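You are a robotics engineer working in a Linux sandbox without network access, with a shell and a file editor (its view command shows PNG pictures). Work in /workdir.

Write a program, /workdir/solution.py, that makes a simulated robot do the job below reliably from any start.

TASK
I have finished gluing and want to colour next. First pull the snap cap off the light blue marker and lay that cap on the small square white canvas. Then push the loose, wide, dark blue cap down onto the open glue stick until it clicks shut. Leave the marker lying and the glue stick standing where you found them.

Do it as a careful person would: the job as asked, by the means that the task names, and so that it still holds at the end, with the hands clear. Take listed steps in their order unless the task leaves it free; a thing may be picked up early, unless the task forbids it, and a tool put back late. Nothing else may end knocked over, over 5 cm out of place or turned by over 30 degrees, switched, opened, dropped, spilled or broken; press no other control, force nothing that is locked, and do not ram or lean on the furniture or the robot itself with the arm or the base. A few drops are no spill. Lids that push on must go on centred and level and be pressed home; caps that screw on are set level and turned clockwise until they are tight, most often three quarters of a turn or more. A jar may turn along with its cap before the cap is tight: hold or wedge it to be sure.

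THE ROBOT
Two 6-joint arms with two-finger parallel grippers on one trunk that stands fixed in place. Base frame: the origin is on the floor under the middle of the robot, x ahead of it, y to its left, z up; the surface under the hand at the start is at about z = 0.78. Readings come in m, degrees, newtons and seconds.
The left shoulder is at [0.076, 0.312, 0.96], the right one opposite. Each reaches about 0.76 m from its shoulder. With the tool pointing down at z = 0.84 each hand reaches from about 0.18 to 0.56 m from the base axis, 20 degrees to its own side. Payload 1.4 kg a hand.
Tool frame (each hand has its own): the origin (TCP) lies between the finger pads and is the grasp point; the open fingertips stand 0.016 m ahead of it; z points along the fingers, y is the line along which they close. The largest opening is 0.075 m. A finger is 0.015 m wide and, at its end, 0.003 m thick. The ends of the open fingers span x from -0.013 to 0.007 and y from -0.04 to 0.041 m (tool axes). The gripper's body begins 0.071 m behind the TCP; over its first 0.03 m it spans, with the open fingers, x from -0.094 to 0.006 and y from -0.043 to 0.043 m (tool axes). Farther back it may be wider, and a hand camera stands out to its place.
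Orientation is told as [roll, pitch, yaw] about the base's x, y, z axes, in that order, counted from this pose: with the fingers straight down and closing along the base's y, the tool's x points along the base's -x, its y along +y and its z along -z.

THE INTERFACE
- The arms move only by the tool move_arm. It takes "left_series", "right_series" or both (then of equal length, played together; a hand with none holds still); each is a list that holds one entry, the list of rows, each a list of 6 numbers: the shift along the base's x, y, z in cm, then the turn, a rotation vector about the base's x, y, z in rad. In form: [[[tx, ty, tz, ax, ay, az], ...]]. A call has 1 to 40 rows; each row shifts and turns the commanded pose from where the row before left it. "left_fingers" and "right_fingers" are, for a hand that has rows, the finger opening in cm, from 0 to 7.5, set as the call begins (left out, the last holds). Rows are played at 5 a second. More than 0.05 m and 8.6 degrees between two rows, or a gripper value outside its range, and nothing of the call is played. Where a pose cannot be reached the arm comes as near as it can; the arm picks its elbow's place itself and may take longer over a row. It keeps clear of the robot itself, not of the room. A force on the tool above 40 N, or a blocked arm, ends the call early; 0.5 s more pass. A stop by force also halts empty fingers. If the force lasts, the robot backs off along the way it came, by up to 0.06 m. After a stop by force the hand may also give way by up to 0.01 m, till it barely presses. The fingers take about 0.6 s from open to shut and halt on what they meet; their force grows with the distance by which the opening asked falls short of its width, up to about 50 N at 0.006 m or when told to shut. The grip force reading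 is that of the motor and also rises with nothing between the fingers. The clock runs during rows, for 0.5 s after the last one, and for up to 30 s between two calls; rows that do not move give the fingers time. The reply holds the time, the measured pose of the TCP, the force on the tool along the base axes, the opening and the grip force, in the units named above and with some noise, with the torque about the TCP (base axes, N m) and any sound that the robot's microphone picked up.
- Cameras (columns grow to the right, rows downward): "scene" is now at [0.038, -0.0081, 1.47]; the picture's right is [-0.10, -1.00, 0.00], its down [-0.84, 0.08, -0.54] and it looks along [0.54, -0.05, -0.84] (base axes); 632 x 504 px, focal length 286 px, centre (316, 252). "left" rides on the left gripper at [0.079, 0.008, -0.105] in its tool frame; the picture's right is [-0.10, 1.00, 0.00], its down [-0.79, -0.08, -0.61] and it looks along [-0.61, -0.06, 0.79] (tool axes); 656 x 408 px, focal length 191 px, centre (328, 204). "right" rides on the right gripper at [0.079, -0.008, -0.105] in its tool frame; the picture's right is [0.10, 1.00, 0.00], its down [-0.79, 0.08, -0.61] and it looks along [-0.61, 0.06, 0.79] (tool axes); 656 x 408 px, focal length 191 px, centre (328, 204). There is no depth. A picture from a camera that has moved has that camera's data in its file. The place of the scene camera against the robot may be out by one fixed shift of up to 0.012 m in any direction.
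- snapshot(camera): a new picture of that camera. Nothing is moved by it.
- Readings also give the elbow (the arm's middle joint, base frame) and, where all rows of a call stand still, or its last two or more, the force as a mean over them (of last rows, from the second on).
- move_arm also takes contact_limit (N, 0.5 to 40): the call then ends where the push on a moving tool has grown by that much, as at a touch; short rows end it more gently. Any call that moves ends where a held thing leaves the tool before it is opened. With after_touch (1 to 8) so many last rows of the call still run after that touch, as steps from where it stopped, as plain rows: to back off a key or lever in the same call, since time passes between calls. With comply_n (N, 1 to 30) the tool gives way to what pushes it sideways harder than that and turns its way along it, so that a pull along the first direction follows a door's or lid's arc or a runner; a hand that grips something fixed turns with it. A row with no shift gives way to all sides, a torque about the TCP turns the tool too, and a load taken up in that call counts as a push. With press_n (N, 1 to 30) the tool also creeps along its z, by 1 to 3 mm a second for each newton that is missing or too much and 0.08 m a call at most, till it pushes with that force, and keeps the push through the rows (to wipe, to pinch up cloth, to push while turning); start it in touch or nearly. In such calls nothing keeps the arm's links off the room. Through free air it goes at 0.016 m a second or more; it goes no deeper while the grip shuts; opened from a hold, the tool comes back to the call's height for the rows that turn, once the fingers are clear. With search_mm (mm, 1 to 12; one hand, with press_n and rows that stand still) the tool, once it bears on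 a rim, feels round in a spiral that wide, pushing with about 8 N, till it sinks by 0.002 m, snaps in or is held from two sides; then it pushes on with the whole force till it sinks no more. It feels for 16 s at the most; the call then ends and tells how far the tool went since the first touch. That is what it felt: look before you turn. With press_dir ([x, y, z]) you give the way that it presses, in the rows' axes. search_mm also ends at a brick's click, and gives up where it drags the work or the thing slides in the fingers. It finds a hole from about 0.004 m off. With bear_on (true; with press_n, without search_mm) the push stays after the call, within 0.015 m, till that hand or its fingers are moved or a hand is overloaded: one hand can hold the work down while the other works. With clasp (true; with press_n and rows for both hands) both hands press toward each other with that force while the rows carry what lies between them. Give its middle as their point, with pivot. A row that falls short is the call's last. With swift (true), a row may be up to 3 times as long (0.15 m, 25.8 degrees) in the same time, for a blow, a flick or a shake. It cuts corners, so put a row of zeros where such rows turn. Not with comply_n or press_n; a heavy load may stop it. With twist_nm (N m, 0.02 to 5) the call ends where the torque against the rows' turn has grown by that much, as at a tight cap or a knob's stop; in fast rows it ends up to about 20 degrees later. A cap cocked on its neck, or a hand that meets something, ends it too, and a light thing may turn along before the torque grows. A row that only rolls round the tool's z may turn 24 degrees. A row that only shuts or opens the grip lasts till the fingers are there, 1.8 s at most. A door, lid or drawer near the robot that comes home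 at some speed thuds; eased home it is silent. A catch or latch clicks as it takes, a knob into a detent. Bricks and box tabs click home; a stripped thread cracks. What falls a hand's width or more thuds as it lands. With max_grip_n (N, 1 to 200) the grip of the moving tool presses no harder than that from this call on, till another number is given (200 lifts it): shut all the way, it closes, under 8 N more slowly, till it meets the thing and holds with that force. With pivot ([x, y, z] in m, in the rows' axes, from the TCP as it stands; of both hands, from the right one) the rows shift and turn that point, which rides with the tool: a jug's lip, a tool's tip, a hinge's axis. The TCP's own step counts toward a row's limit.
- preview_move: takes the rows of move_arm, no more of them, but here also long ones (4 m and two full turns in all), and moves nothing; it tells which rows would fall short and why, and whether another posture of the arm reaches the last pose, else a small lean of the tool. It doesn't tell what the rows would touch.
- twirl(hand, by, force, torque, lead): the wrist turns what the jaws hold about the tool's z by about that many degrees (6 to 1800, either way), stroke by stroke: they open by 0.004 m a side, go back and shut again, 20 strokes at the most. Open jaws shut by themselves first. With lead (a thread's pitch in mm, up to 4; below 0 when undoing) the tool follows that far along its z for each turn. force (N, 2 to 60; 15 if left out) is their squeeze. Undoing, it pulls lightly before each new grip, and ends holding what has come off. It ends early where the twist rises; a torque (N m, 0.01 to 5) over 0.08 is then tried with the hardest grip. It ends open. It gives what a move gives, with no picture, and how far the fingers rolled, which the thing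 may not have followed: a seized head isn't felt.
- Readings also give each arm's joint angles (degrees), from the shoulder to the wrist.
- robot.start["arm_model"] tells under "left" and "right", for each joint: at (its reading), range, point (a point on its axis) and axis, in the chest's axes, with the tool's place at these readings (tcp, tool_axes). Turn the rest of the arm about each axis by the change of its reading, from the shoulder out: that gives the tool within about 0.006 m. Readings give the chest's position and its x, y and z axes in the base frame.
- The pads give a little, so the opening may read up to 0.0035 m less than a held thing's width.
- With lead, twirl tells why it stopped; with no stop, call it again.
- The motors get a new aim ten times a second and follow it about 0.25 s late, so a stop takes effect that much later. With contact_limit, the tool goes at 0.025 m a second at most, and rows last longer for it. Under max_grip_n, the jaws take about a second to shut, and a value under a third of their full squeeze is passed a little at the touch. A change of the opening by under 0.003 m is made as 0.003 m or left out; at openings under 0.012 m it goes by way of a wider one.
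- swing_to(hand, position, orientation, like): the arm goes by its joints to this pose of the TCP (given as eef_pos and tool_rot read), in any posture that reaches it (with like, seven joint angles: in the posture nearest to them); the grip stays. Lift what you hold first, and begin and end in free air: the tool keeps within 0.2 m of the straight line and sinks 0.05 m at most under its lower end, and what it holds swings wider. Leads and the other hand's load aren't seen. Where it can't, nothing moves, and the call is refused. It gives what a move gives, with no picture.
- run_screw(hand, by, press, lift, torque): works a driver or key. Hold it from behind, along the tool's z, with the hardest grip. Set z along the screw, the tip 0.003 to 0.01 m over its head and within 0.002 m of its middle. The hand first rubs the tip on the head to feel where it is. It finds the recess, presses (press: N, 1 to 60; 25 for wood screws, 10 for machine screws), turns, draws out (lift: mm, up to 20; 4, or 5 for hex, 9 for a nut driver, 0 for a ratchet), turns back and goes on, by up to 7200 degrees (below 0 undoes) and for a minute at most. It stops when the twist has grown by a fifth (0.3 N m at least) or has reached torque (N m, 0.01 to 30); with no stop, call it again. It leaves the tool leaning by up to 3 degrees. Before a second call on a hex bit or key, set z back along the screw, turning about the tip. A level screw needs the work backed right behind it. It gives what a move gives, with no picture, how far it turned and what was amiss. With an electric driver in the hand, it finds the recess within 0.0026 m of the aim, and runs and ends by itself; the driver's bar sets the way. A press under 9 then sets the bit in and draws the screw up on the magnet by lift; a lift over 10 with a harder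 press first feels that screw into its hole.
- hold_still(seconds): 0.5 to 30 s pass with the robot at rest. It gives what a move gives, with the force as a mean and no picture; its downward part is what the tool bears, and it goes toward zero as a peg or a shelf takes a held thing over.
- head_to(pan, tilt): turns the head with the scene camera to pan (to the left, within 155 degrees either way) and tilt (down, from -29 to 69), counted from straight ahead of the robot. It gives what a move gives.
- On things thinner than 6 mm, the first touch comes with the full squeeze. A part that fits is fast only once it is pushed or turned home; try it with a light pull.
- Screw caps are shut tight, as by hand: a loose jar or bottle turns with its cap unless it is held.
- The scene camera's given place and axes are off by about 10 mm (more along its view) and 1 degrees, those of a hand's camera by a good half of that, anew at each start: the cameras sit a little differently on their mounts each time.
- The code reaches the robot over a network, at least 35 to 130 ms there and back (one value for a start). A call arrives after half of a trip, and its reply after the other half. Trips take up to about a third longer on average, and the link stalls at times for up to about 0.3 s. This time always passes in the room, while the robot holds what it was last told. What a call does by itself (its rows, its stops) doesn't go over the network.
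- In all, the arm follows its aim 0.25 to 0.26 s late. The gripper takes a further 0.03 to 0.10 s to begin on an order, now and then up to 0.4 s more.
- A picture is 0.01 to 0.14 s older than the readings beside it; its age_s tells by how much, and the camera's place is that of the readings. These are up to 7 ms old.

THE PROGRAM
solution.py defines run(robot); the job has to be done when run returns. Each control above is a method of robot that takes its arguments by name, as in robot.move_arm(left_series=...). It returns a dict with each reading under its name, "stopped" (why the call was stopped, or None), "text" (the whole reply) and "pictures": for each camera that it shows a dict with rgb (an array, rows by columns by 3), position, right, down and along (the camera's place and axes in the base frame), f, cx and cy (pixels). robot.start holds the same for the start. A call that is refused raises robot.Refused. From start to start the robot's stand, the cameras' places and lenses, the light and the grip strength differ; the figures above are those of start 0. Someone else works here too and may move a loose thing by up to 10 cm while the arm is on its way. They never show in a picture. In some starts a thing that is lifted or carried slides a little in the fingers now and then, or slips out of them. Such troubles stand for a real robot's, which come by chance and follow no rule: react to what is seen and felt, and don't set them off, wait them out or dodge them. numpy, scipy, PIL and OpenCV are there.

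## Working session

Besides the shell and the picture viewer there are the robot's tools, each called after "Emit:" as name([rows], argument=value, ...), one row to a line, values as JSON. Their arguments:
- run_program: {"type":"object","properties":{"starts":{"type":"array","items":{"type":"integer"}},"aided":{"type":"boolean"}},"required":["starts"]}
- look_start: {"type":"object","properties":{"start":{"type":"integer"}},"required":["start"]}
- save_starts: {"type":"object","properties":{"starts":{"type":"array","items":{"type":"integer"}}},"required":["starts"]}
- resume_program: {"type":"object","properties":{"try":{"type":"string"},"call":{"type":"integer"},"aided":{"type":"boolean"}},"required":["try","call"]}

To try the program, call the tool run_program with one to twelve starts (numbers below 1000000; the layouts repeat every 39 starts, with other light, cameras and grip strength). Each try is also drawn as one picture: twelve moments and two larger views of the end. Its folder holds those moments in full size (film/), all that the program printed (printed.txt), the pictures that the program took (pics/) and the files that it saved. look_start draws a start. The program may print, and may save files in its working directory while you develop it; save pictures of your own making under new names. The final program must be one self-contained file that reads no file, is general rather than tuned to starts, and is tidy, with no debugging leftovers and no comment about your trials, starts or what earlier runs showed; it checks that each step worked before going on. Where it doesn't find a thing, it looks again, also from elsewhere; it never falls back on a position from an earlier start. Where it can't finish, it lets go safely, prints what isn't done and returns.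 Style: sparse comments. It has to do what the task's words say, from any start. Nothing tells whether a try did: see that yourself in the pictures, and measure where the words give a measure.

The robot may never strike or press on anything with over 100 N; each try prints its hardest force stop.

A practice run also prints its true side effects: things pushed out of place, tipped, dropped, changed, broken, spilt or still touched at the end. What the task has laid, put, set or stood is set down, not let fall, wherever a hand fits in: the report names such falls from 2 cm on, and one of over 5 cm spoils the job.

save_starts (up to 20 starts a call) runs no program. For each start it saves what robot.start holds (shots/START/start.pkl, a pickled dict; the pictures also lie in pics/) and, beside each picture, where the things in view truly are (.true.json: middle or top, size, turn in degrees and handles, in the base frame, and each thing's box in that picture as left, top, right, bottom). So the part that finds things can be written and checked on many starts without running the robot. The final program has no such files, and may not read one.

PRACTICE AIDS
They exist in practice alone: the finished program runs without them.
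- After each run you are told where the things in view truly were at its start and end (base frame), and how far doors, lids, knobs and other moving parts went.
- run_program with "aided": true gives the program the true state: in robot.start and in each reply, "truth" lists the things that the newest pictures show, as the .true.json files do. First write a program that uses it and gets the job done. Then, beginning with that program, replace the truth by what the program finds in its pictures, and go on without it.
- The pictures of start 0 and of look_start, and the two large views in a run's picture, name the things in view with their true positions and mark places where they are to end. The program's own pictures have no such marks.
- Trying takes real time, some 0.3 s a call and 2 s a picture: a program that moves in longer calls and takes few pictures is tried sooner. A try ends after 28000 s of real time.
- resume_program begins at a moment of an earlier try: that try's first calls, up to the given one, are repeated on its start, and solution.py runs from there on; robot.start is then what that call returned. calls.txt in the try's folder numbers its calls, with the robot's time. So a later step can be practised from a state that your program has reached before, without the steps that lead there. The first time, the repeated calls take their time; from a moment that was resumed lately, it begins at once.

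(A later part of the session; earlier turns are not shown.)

```bash
cd /workdir; sed -n 1,420p dev/p1_core.py
```

```text
"""Uncap the marker, lay its cap on the canvas, then cap the glue stick.

The arms' readings are some degrees off, so every hand picture is fitted to the outlines of the
things in view. One filter keeps both the places of the things and the errors of arms and cameras.
"""
from collections import namedtuple
from itertools import product

import cv2
import numpy as np
from scipy import ndimage
from scipy.spatial import cKDTree
from scipy.spatial.transform import Rotation

TABLE = 0.78
EYE = np.eye(3)
UP = EYE[2]
DOWN = np.diag([-1.0, 1.0, -1.0])
HANDS = ("left", "right")

# Sizes, m.
CANVAS_HALF, CANVAS_HIGH = 0.063, 0.016
PEN_RADIUS, PEN_LENGTH, CAP_LENGTH = 0.0071, 0.1465, 0.034
LID_RADIUS, LID_HIGH = 0.01325, 0.0245
STICK_RADIUS, STICK_HIGH, STICK_NECK, STICK_SHOULDER = 0.0127, 0.0855, 0.0785, 0.07
TIP = np.array([0.006, 0.0017, 0.0155])
FINGER = np.array([[0.006, 0, 0.016], [-0.007, 0, 0.016], [0.006, 0.003, 0.016], [-0.007, 0.003, 0.016],
                   [-0.008, 0, -0.066], [-0.078, 0, -0.066], [-0.008, 0.024, -0.05], [-0.03, 0.034, -0.066],
                   [-0.07, 0.034, -0.066]])
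PALM = np.array(list(product((-0.094, 0.02), (-0.05, 0.05), (-0.071, -0.16))))
LENS = np.array(list(product((0.06, 0.098), (-0.028, 0.028), (-0.087, -0.13))))

# Colour weights by which the inside of an outline exceeds its outside.
BLUE, LILAC = np.array([-1.0, 0, 1]), np.array([0.3, -1, 0.7])
BRIGHT, DARK, EITHER = np.array([0.4, 0.4, 0.2]), np.array([-0.5, -0.5, 0]), np.zeros(3)

# Round things as sections along their own z: from, to, radius, colour, colours of the lower and upper rim.
SECTIONS = {
    "stick": [(0.001, 0.0099, 0.0125, DARK, BLUE, DARK), (0.0583, 0.067, STICK_RADIUS, DARK, DARK, DARK),
              (0.077, STICK_HIGH, 0.009, LILAC, LILAC, LILAC)],
    "lid": [(0.0, LID_HIGH, LID_RADIUS, BLUE, BLUE, BLUE)],
    "marker": [(0.0, PEN_LENGTH, PEN_RADIUS, BLUE, BLUE, BLUE)],
    "barrel": [(0.0, PEN_LENGTH - CAP_LENGTH, PEN_RADIUS, BLUE, BLUE, None)],
    "cap": [(0.0, CAP_LENGTH, PEN_RADIUS, BLUE, BLUE, BLUE)],
}
COLOUR = {"stick": "lilac", "lid": "navy", "marker": "sky", "barrel": "sky", "cap": "sky"}
RODS = ("marker", "barrel", "cap")
LENGTH = {"canvas": 0.0, **{name: sections[-1][1] for name, sections in SECTIONS.items()}}
RADIUS = {name: sections[0][2] for name, sections in SECTIONS.items()}

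Frame = namedtuple("Frame", "p R jac")


class Setback(Exception):
    """A step didn't work."""


def norm(v):
    return float(np.linalg.norm(v))


def unit(v):
    return v / max(norm(v), 1e-12)


def turn(vector):
    return cv2.Rodrigues(np.asarray(vector, float))[0]


def turn_between(start, end):
    return Rotation.from_matrix(end @ start.T).as_rotvec()


def swing(a, b):
    """The shortest turn from direction a to direction b."""
    axis = np.cross(a, b)
    return turn(unit(axis) * np.arctan2(norm(axis), a @ b))


def skew(v):
    return np.array([[0, -v[2], v[1]], [v[2], 0, -v[0]], [-v[1], v[0], 0]])


def attitude(yaw, lean, roll=0.0):
    """Tool axes with the fingers leaning from straight down toward the heading yaw (degrees)."""
    return Rotation.from_euler("xyz", [roll, -lean, yaw], degrees=True).as_matrix() @ DOWN


def heading(v):
    return float(np.degrees(np.arctan2(v[1], v[0])))


def level(degrees):
    return np.array([np.cos(np.radians(degrees)), np.sin(np.radians(degrees)), 0.0])


def lying(axis):
    axis = level(heading(axis))
    return np.column_stack([np.cross(UP, axis), UP, axis])


def fingers(width):
    return [(FINGER + [0, width / 2, 0]) * [1, sign, 1] for sign in (-1, 1)]


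def hand_points(p, R, width):
    """Points all over a hand at a pose."""
    shares = np.linspace(0, 1, 9)[:, None, None]
    points = []
    for part in fingers(width) + [PALM, LENS]:
        first, second = np.triu_indices(len(part), 1)
        points.append((part[first] * shares + part[second] * (1 - shares)).reshape(-1, 3))
    return p + np.vstack(points) @ R.T


def outline(name, eye):
    """Edge samples of a thing seen from eye (its own frame): point, tangent, outward, colour."""
    rows = []
    if name == "canvas":
        for out in (EYE[0], EYE[1], -EYE[0], -EYE[1]):
            near, along = eye @ out > CANVAS_HALF, np.cross(UP, out)
            middle = out * (CANVAS_HALF + (0.0005 if near else -0.0004)) + UP * CANVAS_HIGH
            rows += [np.r_[middle + along * s, along, out, BRIGHT if near else EITHER]
                     for s in np.linspace(-0.055, 0.055, 14)]
        return np.array(rows)
    toward = unit(eye * [1, 1, 0])
    across = np.cross(UP, toward)
    slim = name in RODS
    for low, high, radius, colour, low_rim, high_rim in SECTIONS[name]:
        graze = np.arccos(min(radius / max(norm(eye[:2]), 1e-6), 0.95))
        count = int(np.clip((high - low) / (0.0015 if name == "lid" else 0.003), 3, 20))
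        for angle in (graze, -graze):
            out = np.cos(angle) * toward + np.sin(angle) * across
            rows += [np.r_[out * radius + UP * z, UP, out, colour]
                     for z in np.linspace(low + 0.0015, high - 0.0015, count)]
        for z, sign, rim in ((low, -1, low_rim), (high, 1, high_rim)):
            if rim is None:
                continue
            face_shows = rim is not DARK and (eye[2] - z) * sign > 0 and (name != "stick" or sign > 0)
            middle, span = (np.pi, np.pi - graze) if face_shows else (0.0, graze)
            for angle in middle + span * (np.linspace(-0.35, 0.35, 4) if slim else np.linspace(-0.8, 0.8, 14 if name == "lid" else 9)):
                out = np.cos(angle) * toward + np.sin(angle) * across
                rows.append(np.r_[out * radius * (0.9 if slim else 1) + UP * z, np.cross(UP, out), UP * sign, rim])
    return np.array(rows)


class Picture:
    """A white-balanced picture with colour masks."""

    def __init__(self, shot):
        raw = shot["rgb"].astype(np.float32)
        self.frame = Frame(np.array(shot["position"], float),
                           np.array([shot["right"], shot["down"], shot["along"]], float).T, None)
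        self.f, self.centre = shot["f"], np.array([shot["cx"], shot["cy"]]) - 0.5
        self.size = np.array(raw.shape[1::-1])
        pixels = cv2.blur(raw, (3, 3))[::4, ::4].reshape(-1, 3)
        pixels = pixels[(pixels.min(1) > 45) & (pixels.max(1) < 248)]
        chroma = np.log(pixels[:, [0, 2]] / pixels[:, [1]])
        cast = np.median(chroma, 0)
        for width in (0.12, 0.08, 0.06, 0.06):
            near = np.linalg.norm(chroma - cast, axis=1) < width
            cast = chroma[near].mean(0) if near.any() else cast
        rgb = raw * np.exp([-cast[0], 0, -cast[1]]).astype(np.float32)
        clipped = np.clip((raw.min(2, keepdims=True) - 200) / 40, 0, 1)
        self.rgb = rgb * (1 - clipped) + clipped * rgb.mean(2, keepdims=True)
        r, g, b = cv2.split(cv2.GaussianBlur(self.rgb, (0, 0), 0.7))
        excess = b - np.minimum(r, g)
        strength, hue = excess / (b + 25), (g - r) / np.maximum(excess, 1)
        self.masks = {"sky": (strength > 0.2) & (hue > 0.36) & (hue < 0.95) & (b > 50),
                      "navy": (strength > 0.25) & (hue > -0.12) & (hue <= 0.36),
                      "lilac": (strength > 0.13) & (hue < -0.15) & (hue > -0.95) & (b > 70)}
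        self.grey = (r + g + b) / 3
        black = (self.grey < 0.42 * np.median(pixels)) & (strength < 0.15)
        self.black = cv2.morphologyEx(black.astype(np.uint8), cv2.MORPH_OPEN, np.ones((4, 4)))
        self.hidden = cv2.dilate(self.black, np.ones((5, 5)))

    def project(self, camera, points):
        local = (points - camera.p) @ camera.R
        return self.centre + self.f * local[..., :2] / np.maximum(local[..., 2:], 1e-3)

    def on_plane(self, camera, pixels, z):
        flat = (np.asarray(pixels, float) - self.centre) / self.f
        rays = np.concatenate([flat, np.ones_like(flat[..., :1])], -1) @ camera.R.T
        return camera.p + rays * (z - camera.p[2]) / np.minimum(rays[..., 2:], -1e-3)

    def shows(self, pixels):
        inside = ((pixels > 3) & (pixels < self.size - 4)).all(-1)
        at = np.clip(np.round(pixels), 0, self.size - 1).astype(int)
        return inside & (self.hidden[at[..., 1], at[..., 0]] == 0)

    def sample(self, image, pixels):
        pixels = np.clip(pixels, -1e4, 1e4).astype(np.float32)
        return cv2.remap(image, pixels[..., 0], pixels[..., 1], cv2.INTER_LINEAR, borderMode=cv2.BORDER_REPLICATE)

    def edges(self, camera, thing, rows, reach):
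        """Seeks each outline sample along its normal: found pixel, normal, in view, found."""
        points = thing.p + rows[:, :3] @ thing.R.T
        at = self.project(camera, points)
        along = self.project(camera, points + 1e-4 * rows[:, 3:6] @ thing.R.T) - at
        along /= np.linalg.norm(along, axis=1, keepdims=True) + 1e-12
        normal = along[:, ::-1] * [1, -1]
        outward = self.project(camera, points + 1e-4 * rows[:, 6:9] @ thing.R.T) - at
        normal *= np.where((normal * outward).sum(1, keepdims=True) < 0, -1, 1)
        steps = np.arange(-round(2 * reach) - 4, round(2 * reach) + 5) / 2
        line = at[:, None] + normal[:, None] * steps[:, None]
        profile = sum(self.sample(self.rgb, line + k * along[:, None]) for k in (-1, 0, 1)) / 3
        fall = -2 * ndimage.gaussian_filter1d(profile, 1.5, axis=1, order=1, mode="nearest")
        colour = rows[:, 9:]
        fall = np.where(colour.any(1)[:, None], np.einsum("nsk,nk->ns", fall, colour), np.abs(fall @ BRIGHT))
        score = fall * np.exp(-0.5 * (steps / (0.8 * reach)) ** 2)
        crease = (colour == BRIGHT).all(1)
        score[crease] = np.where(fall[crease] > 4, 100 - steps, score[crease])
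        score[:, 1:-1] *= (fall[:, 1:-1] >= fall[:, :-2]) & (fall[:, 1:-1] >= fall[:, 2:])
        row, best = np.arange(len(at)), score[:, 4:-4].argmax(1) + 4
        before, peak, after = (fall[row, best + k] for k in (-1, 0, 1))
        offset = steps[best] + 0.25 * np.clip((before - after) / np.minimum(before - 2 * peak + after, -1e-6), -1, 1)
        found = at + normal * offset[:, None]
        in_view = self.shows(at) & ((points - camera.p) @ camera.R[:, 2] > 0.02)
        return found, normal, in_view, in_view & self.shows(found) & (score[row, best] > 0) & (peak > 3)

    def fingertips(self):
        """Pixels of the two open fingertips, or None."""
        left, top, zoom = 225, 140, 4
        grey = cv2.resize(self.grey[top:250, left:431], None, fx=zoom, fy=zoom, interpolation=cv2.INTER_CUBIC)
        black = np.percentile(grey[-80:], 10)
        tips = []
        for first in (0, grey.shape[1] // 2):
            half = grey[:, first:first + grey.shape[1] // 2]
            limit = (black + np.percentile(half[:160], 25)) / 2
            for _ in range(2):
                mask = cv2.morphologyEx((half < limit).astype(np.uint8), cv2.MORPH_OPEN, np.ones((5, 5)))
                labels = cv2.connectedComponents(mask)[1]
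                foot = labels[-30:][labels[-30:] > 0]
                if not foot.size:
                    return None
                ys, xs = np.nonzero(labels == np.bincount(foot).argmax())
                x, y = xs[ys < ys.min() + 8].mean(), ys.min()
                if y < 20 or np.ptp(xs[ys < y + 12]) > 9 * zoom:
                    return None
                around = half[y - 20:y + 40, max(int(x) - 24, 0):int(x) + 24]
                limit = (np.percentile(around, 8) + np.median(around[:12])) / 2
            tips.append([(x + first + 0.5) / zoom - 0.5 + left, y / zoom - 0.5 + top])
        return np.array(tips)

    def blobs(self, colour):
        count, labels, stats, _ = cv2.connectedComponentsWithStats(self.masks[colour].astype(np.uint8))
        return [np.argwhere(labels == k)[:, ::-1].astype(float) for k in range(1, count) if stats[k, 4] >= 6]

    def candidates(self, camera, name, near, radius):
        """Poses on the table, within radius of near, at which the picture shows the whole thing."""
        if name == "canvas":
            return self.squares(camera, near, radius)
        low, high, thick = SECTIONS[name][-1][:3]
        found = []
        for blob in self.blobs(COLOUR[name]):
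            if name in RODS:
                points = self.on_plane(camera, blob, max(near[2], TABLE + thick))
                middle = points.mean(0)
                if norm(middle - near) > radius + high:
                    continue
                axis = np.linalg.svd(points - middle, full_matrices=False)[2][0]
                ends = np.percentile((points - middle) @ axis, [0.5, 99.5])
                if not 0.8 * high < ends[1] - ends[0] < 1.2 * high + 0.025:
                    continue
                middle = middle + axis * ends.mean()
                pose = Frame(middle - axis * high / 2, lying(axis), None)
            else:
                middle = self.on_plane(camera, blob.mean(0), TABLE + (low + high) / 2)
                pose = Frame(np.r_[middle[:2], TABLE], EYE, None)
            ring = [level(a) * thick + UP * z for a in range(0, 360, 30) for z in (low, high)]
            hull = cv2.convexHull(self.project(camera, pose.p + np.array(ring) @ pose.R.T).astype(np.float32))
            ratio = len(blob) / max(cv2.contourArea(hull), 1)
            if 0.4 < ratio < 2.3 and norm((middle - near)[:2]) < radius:
                found.append((abs(np.log(ratio)) + 4 * norm((middle - near)[:2]), pose))
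        return [pose for _, pose in sorted(found, key=lambda entry: entry[0])]

    def squares(self, camera, near, radius):
        """Seeks a plain bright square of the canvas's size in a top view of its plane."""
        cell = 0.002
        ticks = np.arange(-radius - 0.11, radius + 0.11, cell)
        grid = np.stack([*np.meshgrid(near[0] + ticks, near[1] + ticks, indexing="ij"),
                         np.full((len(ticks),) * 2, TABLE + CANVAS_HIGH)], -1)
        pixels = self.project(camera, grid)
        valid = self.shows(pixels) & ((grid - camera.p) @ camera.R[:, 2] > 0.02)
        top = np.log(self.sample(self.grey, pixels) + 10)
        rough = np.minimum(np.abs(top - cv2.GaussianBlur(top, (0, 0), 3)), 0.05)
        u, v = np.meshgrid(*[np.arange(-53, 54) * cell] * 2, indexing="ij")

        def mean(image, where):
            return cv2.filter2D(image.astype(np.float32), -1, (where / where.sum()).astype(np.float32))

        best = (0.03, None)
        for yaw in range(-45, 45, 5):
            c, s, _ = level(yaw)
            a, b = c * u + s * v, c * v - s * u
            inner = np.maximum(np.abs(a), np.abs(b)) < CANVAS_HALF - 0.012
            face, steps = mean(top, inner), []
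            for out, along in ((a, b), (-a, b), (b, a), (-b, a)):
                side, beyond = np.abs(along) < CANVAS_HALF - 0.008, out - CANVAS_HALF
                inside, outside = side & (np.abs(beyond + 0.006) < 0.005), side & (np.abs(beyond - 0.006) < 0.005)
                step = np.minimum(mean(top, inside), face) - mean(top, outside)
                steps.append(np.where(mean(valid, inside | outside) > 0.7, step, -1))
            score = np.min(steps, 0) + 0.2 * np.mean(steps, 0) - 4 * mean(rough, inner)
            score[np.linalg.norm(grid[..., :2] - near[:2], axis=2) > radius] = -1
            at = np.unravel_index(score.argmax(), score.shape)
            if score[at] > best[0]:
                best = (score[at], Frame(np.r_[grid[at][:2], TABLE], turn(UP * np.radians(yaw)), None))
        return [best[1]] if best[1] else []


class Arm:
    """Kinematics and last readings of one arm, and how far its soft joints trail their aim."""

    STIFFNESS = np.array([80.0, 80, 80, 10, 10, 10])
    TRAIL = np.radians([[-0.18, -0.8, -0.7, -0.3, -0.25, -0.25], [0.18, 0.65, 0.4, 0.4, 0.25, 0.25]])

    def __init__(self, start, name):
        model = start["arm_model"][name]
        axes, chest = np.array(start["chest axes"]).T, np.array(start["chest position"])
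        self.name = name
        self.used = [k for k, (low, high) in enumerate(model["range"]) if high > low]
        self.zero, self.limits = np.radians(model["at"])[self.used], np.radians(model["range"])[self.used]
        self.points = np.array(model["point"])[self.used] @ axes.T + chest
        self.axes = np.array([unit(axes @ model["axis"][k]) for k in self.used])
        self.home = chest + axes @ model["tcp"], axes @ np.array(model["tool_axes"]).T
        self.q, self.play = self.zero, np.zeros(6)
        self.read(start)
        self.aim, self.trail, self.sense = (self.p, self.R), self.TRAIL.copy(), np.zeros(6)
        lens = Picture(start["pictures"][name]).frame
        self.lens = self.R.T @ (lens.p - self.p), self.R.T @ lens.R

    def read(self, reply):
        q = np.radians(reply[self.name + "_joint angles"])[self.used]
        slack = np.radians([0.16, 0.03, 0.03, 0.04, 0.06, 0.07])
        self.play, self.q = np.clip(self.play - (q - self.q), -slack, slack), q
        self.p = np.array(reply[self.name + "_eef_pos"], float)
        self.R = Rotation.from_euler("xyz", reply[self.name + "_tool_rot"], degrees=True).as_matrix() @ DOWN
        self.width = reply[self.name + "_gripper_width"]
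        self.force = np.array(reply[self.name + "_contact_force"], float)
        self.basis = self.error_basis(q)

    def forward(self, q):
        R, t, axes, points = EYE, np.zeros(3), [], []
        for axis, point, angle in zip(self.axes, self.points, q - self.zero):
            axes.append(R @ axis)
            points.append(R @ point + t)
            step = turn(axis * angle)
            t, R = t + R @ (point - step @ point), R @ step
        p = R @ self.home[0] + t
        return p, R @ self.home[1], np.vstack([np.cross(axes, p - np.array(points)).T, np.transpose(axes)])

    def solve(self, p, R, margin=4.0):
        """Joint angles nearest to a pose, and whether they reach it."""
        low, high = self.limits[:, 0] + np.radians(margin), self.limits[:, 1] - np.radians(margin)
        low[2] = max(low[2], np.radians(20 + 6.5 * margin))
        q, weight = np.clip(self.zero, low, high), np.array([1, 1, 1, 0.2, 0.2, 0.2])
        for _ in range(40):
            at, axes, jac = self.forward(q)
            miss, jac = np.r_[p - at, turn_between(axes, R)] * weight, jac * weight[:, None]
            if norm(miss) < 3e-4:
                return q, True
            step = np.linalg.solve(jac.T @ jac + 2e-4 * np.eye(6), jac.T @ miss)
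            q = np.clip(q + step * min(1, 0.4 / np.abs(step).max()), low, high)
        return q, False

    def joint_way(self, p, R, q):
        """Joint steps, reckoned at posture q, from the present reading to a pose."""
        jac = self.forward(q)[2]
        return np.linalg.solve(jac.T @ jac + 1e-6 * np.eye(6), jac.T @ np.r_[p - self.p, turn_between(self.R, R)])

    def bent(self, p, R, bend, q):
        """A pose at posture q with the joints turned further by bend."""
        (at, axes, _), (ahead, turned, _) = self.forward(q), self.forward(q + bend)
        return p + ahead - at, turned @ axes.T @ R

    def aim_for(self, p, R):
        """The aim that brings the reading to a pose against the joints' friction."""
        q = self.solve(p, R, margin=0)[0]
        way = self.joint_way(p, R, q)
        self.sense = np.sign(way) * (np.abs(way) > np.radians([0.05, 0.25, 0.15, 0.15, 0.1, 0.2]))
        kept = np.clip(self.joint_way(*self.aim, self.q), *self.trail)
        return self.bent(p, R, np.choose(self.sense.astype(int) + 1, [self.trail[0], kept, self.trail[1]]), q)

    def learn_trail(self):
        lead, span = self.joint_way(*self.aim, self.q), np.radians(0.4)
        moved = np.array([self.sense < 0, self.sense > 0])
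        self.trail += 0.5 * moved * (np.clip(lead, self.TRAIL - span, self.TRAIL + span) - self.trail)
        # More than friction explains means that the aim isn't where it was reckoned to be.
        plausible = np.clip(lead, self.TRAIL[0] - 2 * span, self.TRAIL[1] + 2 * span)
        if (plausible != lead).any():
            self.aim = self.bent(self.p, self.R, plausible, self.q)

    def error_basis(self, q):
        """Twist of the tool for each error: joint zeros, shift and turn of the shoulder, slop."""
        p, _, jac = self.forward(q)
        return np.hstack([jac, np.block([[EYE, -skew(p - self.points[0])], [0 * EYE, EYE]]), np.eye(6)])


class World:
    """Iterated Kalman filter over the errors of arms and hand cameras and the poses of the things."""

    ARM = np.r_[np.radians([0.8, 1.2, 1.2, 3, 2, 2.5]), 0.012, 0.006, 0.005, np.radians([0.6, 0.6, 0.3])]
    SLOP = np.r_[[0.0013] * 3, np.radians([0.22] * 3)]
    STANDING = np.array([0.03, 0.03, 1e-4, 0.002, 0.002, 0.15])
    LYING = np.array([0.03, 2e-4, 0.03, 0.002, 0.15, 1e-3])

    def __init__(self, start):
        self.arms = {hand: Arm(start, hand) for hand in HANDS}
        sizes = [(hand + part, size) for hand in HANDS for part, size in (("", 18), (" lens", 6))]
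        self.slots, count = {}, 0
        for name, size in sizes + [(name, 6) for name in ("canvas", *SECTIONS)]:
            self.slots[name], count = slice(count, count + size), count + size
        self.x, self.P = np.zeros(count), np.eye(count)
        self.things = {}
        for hand in HANDS:
            self.reset(hand, np.r_[self.ARM, self.SLOP])
            self.reset(hand + " lens", np.r_[[0.01] * 3, np.radians([0.5] * 3)])

    def reset(self, name, spread):
        slot = self.slots[name]
```

```bash
cd /workdir; sed -n 420,700p dev/p1_core.py
```

```text
        slot = self.slots[name]
        self.x[slot], self.P[slot], self.P[:, slot] = 0, 0, 0
        self.P[slot, slot] = np.diag(np.square(spread))

    def loosen(self, name, spread):
        self.P[self.slots[name], self.slots[name]] += np.diag(np.square(spread))

    def read(self, reply):
        for hand, arm in self.arms.items():
            p, R = arm.p, arm.R
            arm.read(reply)
            way = norm(arm.p - p) + 0.15 * norm(turn_between(R, arm.R))
            keep, slop = np.exp(-way / 0.08), slice(self.slots[hand].stop - 6, self.slots[hand].stop)
            self.x[slop] *= keep
            self.P[slop] *= keep
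            self.P[:, slop] *= keep
            self.P[slop, slop] += np.diag(self.SLOP ** 2) * (1 - keep ** 2)

    def put(self, name, p, R, spread, hand=None):
        """Sets a thing's pose anew, in the room or riding in a hand."""
        if hand:
            tool = self.tool(hand)
            p, R = tool.R.T @ (p - tool.p), tool.R.T @ R
        self.things[name] = (hand, np.array(p, float), R)
        self.reset(name, spread)

    def rest(self, name, pose):
        """Sets a thing roughly at a pose, on the table or the canvas."""
        rod = name in RODS
        p = np.r_[pose.p[:2], TABLE + rod * PEN_RADIUS]
        R, spread = (lying(pose.R[:, 2]), self.LYING) if rod else (pose.R, self.STANDING)
        if name != "canvas" and "canvas" in self.things:
            share = self.over_canvas(p + np.outer(np.linspace(0, LENGTH[name], 9), R[:, 2]), 0.01).mean()
            if share:
                p[2] += CANVAS_HIGH * share
                spread = spread + ([0, 0.008, 0, 0.08, 0, 0] if rod else [0, 0, 0.008, 0, 0, 0])
        self.put(name, p, R, spread)

    def over_canvas(self, points, margin):
        canvas = self.thing("canvas")
        return np.abs((points - canvas.p) @ canvas.R)[..., :2].max(-1) < CANVAS_HALF + margin

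    def tool(self, hand):
        arm, jac = self.arms[hand], np.zeros((6, len(self.x)))
        jac[:, self.slots[hand]] = arm.basis
        twist = jac @ self.x + arm.basis[:, :6] @ arm.play
        return Frame(arm.p + twist[:3], turn(twist[3:]) @ arm.R, jac)

    def attached(self, parent, p, R, name):
        slot, axes = self.slots[name], parent.R @ R
        offset, jac = parent.R @ p + axes @ self.x[slot][:3], parent.jac.copy()
        jac[:3] -= skew(offset) @ jac[3:]
        jac[:, slot] += np.kron(np.eye(2), axes)
        return Frame(parent.p + offset, axes @ turn(self.x[slot][3:]), jac)

    def camera(self, hand):
        return self.attached(self.tool(hand), *self.arms[hand].lens, hand + " lens")

    def thing(self, name):
        hand, p, R = self.things[name]
        parent = self.tool(hand) if hand else Frame(np.zeros(3), EYE, np.zeros((6, len(self.x))))
        return self.attached(parent, p, R, name)

    def middle(self, name):
        pose = self.thing(name)
        return pose.p + pose.R[:, 2] * LENGTH[name] / 2

    def load(self, hand):
        return next((name for name, entry in self.things.items() if entry[0] == hand), None)

    def hand_over(self, name, spread, hand=None):
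        self.put(name, *self.thing(name)[:2], spread, hand)

    def gap(self, points, skip=()):
        """How far points stay from the things on the table."""
        gaps = [1.0]
        for name in set(self.things) - set(skip):
            thing = self.thing(name)
            if self.things[name][0]:
                continue
            if name == "canvas":
                local = (points - thing.p) @ thing.R
                beside = np.abs(local[:, :2]).max(1) - CANVAS_HALF
                gaps.append(beside[local[:, 2] < CANVAS_HIGH - 0.003].min(initial=1))
                continue
            radius, axis = RADIUS[name], thing.R[:, 2] * LENGTH[name]
            away = (points - thing.p)[:, :2]
            along = np.clip(away @ axis[:2] / max(axis[:2] @ axis[:2], 1e-9), 0, 1)
            beside = np.linalg.norm(away - np.outer(along, axis[:2]), axis=1) - radius
            top = thing.p[2] + max(axis[2], 0) + radius * norm(unit(axis)[:2])
            gaps.append(np.maximum(beside, points[:, 2] - top).min())
        return min(gaps)

    def reading_for(self, hand, p, R):
        """What the arm reads when its tool truly has this pose."""
        arm, errors = self.arms[hand], self.x[self.slots[hand]].copy()
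        errors[12:] *= np.exp(-norm(p - self.tool(hand).p) / 0.08)
        read = p, R
        for _ in range(2):
            basis = arm.error_basis(arm.solve(*read, margin=0)[0])
            twist = basis @ errors + basis[:, :6] @ arm.play
            read = p - twist[:3], turn(-twist[3:]) @ R
        return read

    def residuals(self, picture, camera, body, local, pixels, normals):
        """Misfits along the normals of a body's points against pixels, and their derivatives."""
        points = body.p + local @ body.R.T
        seen = (points - camera.p) @ camera.R
        depth = np.maximum(seen[:, 2:], 0.01)
        slope = np.c_[normals, -(normals * seen[:, :2]).sum(1, keepdims=True) / depth] * picture.f / depth
        slope = slope @ camera.R.T
        jac = (np.c_[slope, np.cross(points - body.p, slope)] @ body.jac
               - np.c_[slope, np.cross(points - camera.p, slope)] @ camera.jac)
        return ((picture.project(camera, points) - pixels) * normals).sum(1), jac

    def pins(self, picture, hand, body, local, pixels):
        return self.residuals(picture, self.camera(hand), body, np.repeat(local, 2, 0), np.repeat(pixels, 2, 0),
                              np.tile(np.eye(2), (len(local), 1)))

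    def step(self, prior, terms):
        """One Gauss-Newton step from weighted terms; returns the covariance that they leave."""
        misfit, jac = np.concatenate([t[0] for t in terms]), np.vstack([t[1] for t in terms])
        covariance = np.linalg.solve(np.eye(len(self.x)) + self.P @ jac.T @ jac, self.P)
        self.x = prior + covariance @ jac.T @ (jac @ (self.x - prior) - misfit)
        return (covariance + covariance.T) / 2

    def fit_fingertips(self, hand, pixels, picture):
        half = self.arms[hand].width / 2 + TIP[1]
        local, prior = np.array([[TIP[0], -half, TIP[2]], [TIP[0], half, TIP[2]]]), self.x.copy()
        for _ in range(4):
            misfit, jac = self.pins(picture, hand, self.tool(hand), local, pixels)
            covariance = self.step(prior, [(misfit / 0.4, jac / 0.4)])
        change = (self.x - prior)[self.slots[hand + " lens"]]
        spread = np.sqrt(np.diag(self.P)[self.slots[hand + " lens"]])
        if np.abs(misfit).max() > 1 or (np.abs(change) > 4 * spread).any():
            self.x = prior
            return False
        self.P = covariance
        return True

    def hide_fingers(self, hand, picture):
        camera = self.camera(hand)
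        for other, arm in self.arms.items():
            tool = self.tool(other)
            for finger in fingers(arm.width):
                points = tool.p + finger @ tool.R.T
                if ((points - camera.p) @ camera.R[:, 2]).min() > 0.01:
                    hull = cv2.convexHull(np.round(picture.project(camera, points)).astype(np.int32))
                    cv2.fillConvexPoly(picture.hidden, hull, 1)
                    cv2.polylines(picture.hidden, [hull], True, 1, 2)

    def anchors(self, name):
        if name == "canvas":
            return np.array([level(a) * CANVAS_HALF * 2 ** 0.5 + UP * CANVAS_HIGH for a in range(45, 360, 90)])
        low, high = SECTIONS[name][-1][:2]
        return np.outer([low, high] if name in RODS else [(low + high) / 2], UP)

    def matched(self, name, pose):
        """Of the poses that look the same, the one nearest to what is known."""
        if name not in self.things:
            return pose
        known = self.thing(name)
        if name == "canvas":
            quarters = round((heading(known.R[:, 0]) - heading(pose.R[:, 0])) / 90)
            return Frame(pose.p, turn(UP * quarters * np.pi / 2) @ pose.R, None)
        if known.R[:, 2] @ pose.R[:, 2] < 0 and name in RODS:
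            return Frame(pose.p + pose.R[:, 2] * LENGTH[name], lying(-pose.R[:, 2]), None)
        return pose

    def sight(self, hand, picture, name, pose):
        """Pixels that pin a thing found at pose; if it isn't where it was, it is set anew."""
        camera, local = self.camera(hand), self.anchors(name)
        pixels = picture.project(camera, pose.p + local @ pose.R.T)
        noise = 2 + (0.005 if len(local) > 1 else 0.003) * picture.f / norm(pose.p - camera.p)
        misfit, jac = self.pins(picture, hand, self.thing(name), local, pixels)
        if misfit @ np.linalg.solve(jac @ self.P @ jac.T + noise ** 2 * np.eye(len(jac)), misfit) > 6:
            self.rest(name, pose)
        return local, pixels, noise

    def covered(self, name, eye, points):
        """Which points of a thing lie in or behind another thing."""
        hidden = np.zeros(len(points), bool)
        for other in set(self.things) - {name, "canvas"}:
            body, (_, high, radius) = self.thing(other), SECTIONS[other][-1][:3]
            radius, high = (STICK_RADIUS, STICK_SHOULDER - 0.002) if other == "stick" else (radius, high)
            start, rays = (eye - body.p) @ body.R, (points - eye) @ body.R
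            flat = np.maximum((rays[:, :2] ** 2).sum(1), 1e-12)
            nearest = -(rays[:, :2] @ start[:2]) / flat
            chord = nearest ** 2 - (start[:2] @ start[:2] - (radius + 0.001) ** 2) / flat
            half = np.sqrt(np.maximum(chord, 0))
            ends = np.sort((np.array([[-0.001], [high + 0.001]]) - start[2]) / (rays[:, 2] + 1e-12), 0)
            hidden |= np.maximum(nearest - half, ends[0]).clip(0) < np.minimum(nearest + half, ends[1]).clip(None, 1)
        return hidden

    def edge_term(self, hand, picture, name, reach):
        camera, body = self.camera(hand), self.thing(name)
        rows = outline(name, body.R.T @ (camera.p - body.p))
        pixels, normals, in_view, found = picture.edges(camera, body, rows, reach)
        bare = ~self.covered(name, camera.p, body.p + rows[:, :3] @ body.R.T)
        in_view, found = in_view & bare, found & bare
        misfit, jac = self.residuals(picture, camera, body, rows[found, :3], pixels[found], normals[found])
        weight = 1 / np.sqrt(1 + (misfit / (0.3 * reach)) ** 2) / (0.35 * reach)
        # Blur swells or shrinks a whole outline: that part of the misfit counts less.
        total = max(weight @ weight, 1e-9)
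        damp = (1 - 1 / np.sqrt(1 + 0.2 ** 2 * total)) / total
        whiten = (np.eye(len(weight)) - damp * np.outer(weight, weight)) * weight
        return (whiten @ misfit, whiten @ jac), int((np.abs(misfit) < 1).sum()), int(in_view.sum())

    def blur_of(self, hand, picture, name, covariance):
        """How uncertain a thing's place in the picture is, in pixels."""
        local = self.anchors(name)
        jac = self.pins(picture, hand, self.thing(name), local, np.zeros((len(local), 2)))[1]
        return float(np.sqrt(np.median(np.diag(jac @ covariance @ jac.T))))

    def fit(self, hand, picture, found):
        """Fits the outlines, leaving out things that disagree; returns the things confirmed."""
        before, names = (self.x.copy(), self.P.copy(), dict(self.things)), list(self.things)
        while True:
            self.x, self.P, self.things = before[0].copy(), before[1].copy(), dict(before[2])
            pinned = {name: self.sight(hand, picture, name, found[name]) for name in names if name in found}
            prior, covariance = self.x.copy(), self.P
            for _ in range(3 if pinned else 0):
                covariance = self.step(prior, [
                    [part / noise for part in self.pins(picture, hand, self.thing(name), local, pixels)]
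                    for name, (local, pixels, noise) in pinned.items()])
            tally, widest = {}, {}
            for reach in (10, 8, 6, 5, 4, 3, 2.5, 2, 2, 2):
                for name in set(names) - set(widest):
                    blur = self.blur_of(hand, picture, name, covariance)
                    if name in pinned or blur < 6:
                        widest[name] = 4 + 2 * blur
                terms = []
                for name in widest:
                    term, *tally[name] = self.edge_term(hand, picture, name, min(reach, widest[name]))
                    terms.append(term)
                covariance = self.step(prior, terms) if terms else covariance
            share = {name: fitting / in_view if fitting >= 14 else 0
                     for name, (fitting, in_view) in tally.items() if in_view or name in pinned}
            if min(share.values(), default=1) > 0.55:
                self.P = covariance
                return set(share)
            worst = min(share, key=share.get)
            names = [name for name in names if name != worst and share.get(name, 1) > 0.1]

    def search(self, picture, camera, name, near, radius):
        """The likeliest pose of a thing in a picture that no other thing accounts for, or None."""
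        for pose in picture.candidates(camera, name, near, radius):
            if name == "canvas" or not self.covered(name, camera.p, pose.p + pose.R.T[2:] * LENGTH[name] / 2)[0]:
                return self.matched(name, pose)
        return None

    def observe(self, hand, picture):
        """Fits a hand picture, searching it for things that aren't where they were."""
        self.hide_fingers(hand, picture)
        before = self.x.copy(), self.P.copy()
        seen, camera = self.fit(hand, picture, {}), self.camera(hand)
        found = {name: self.search(picture, camera, name, self.middle(name), 0.15)
                 for name, entry in self.things.items() if name not in seen and not entry[0]}
        found = {name: pose for name, pose in found.items() if pose}
        if found:
            self.x, self.P = before
            seen = self.fit(hand, picture, found)
        return seen
```

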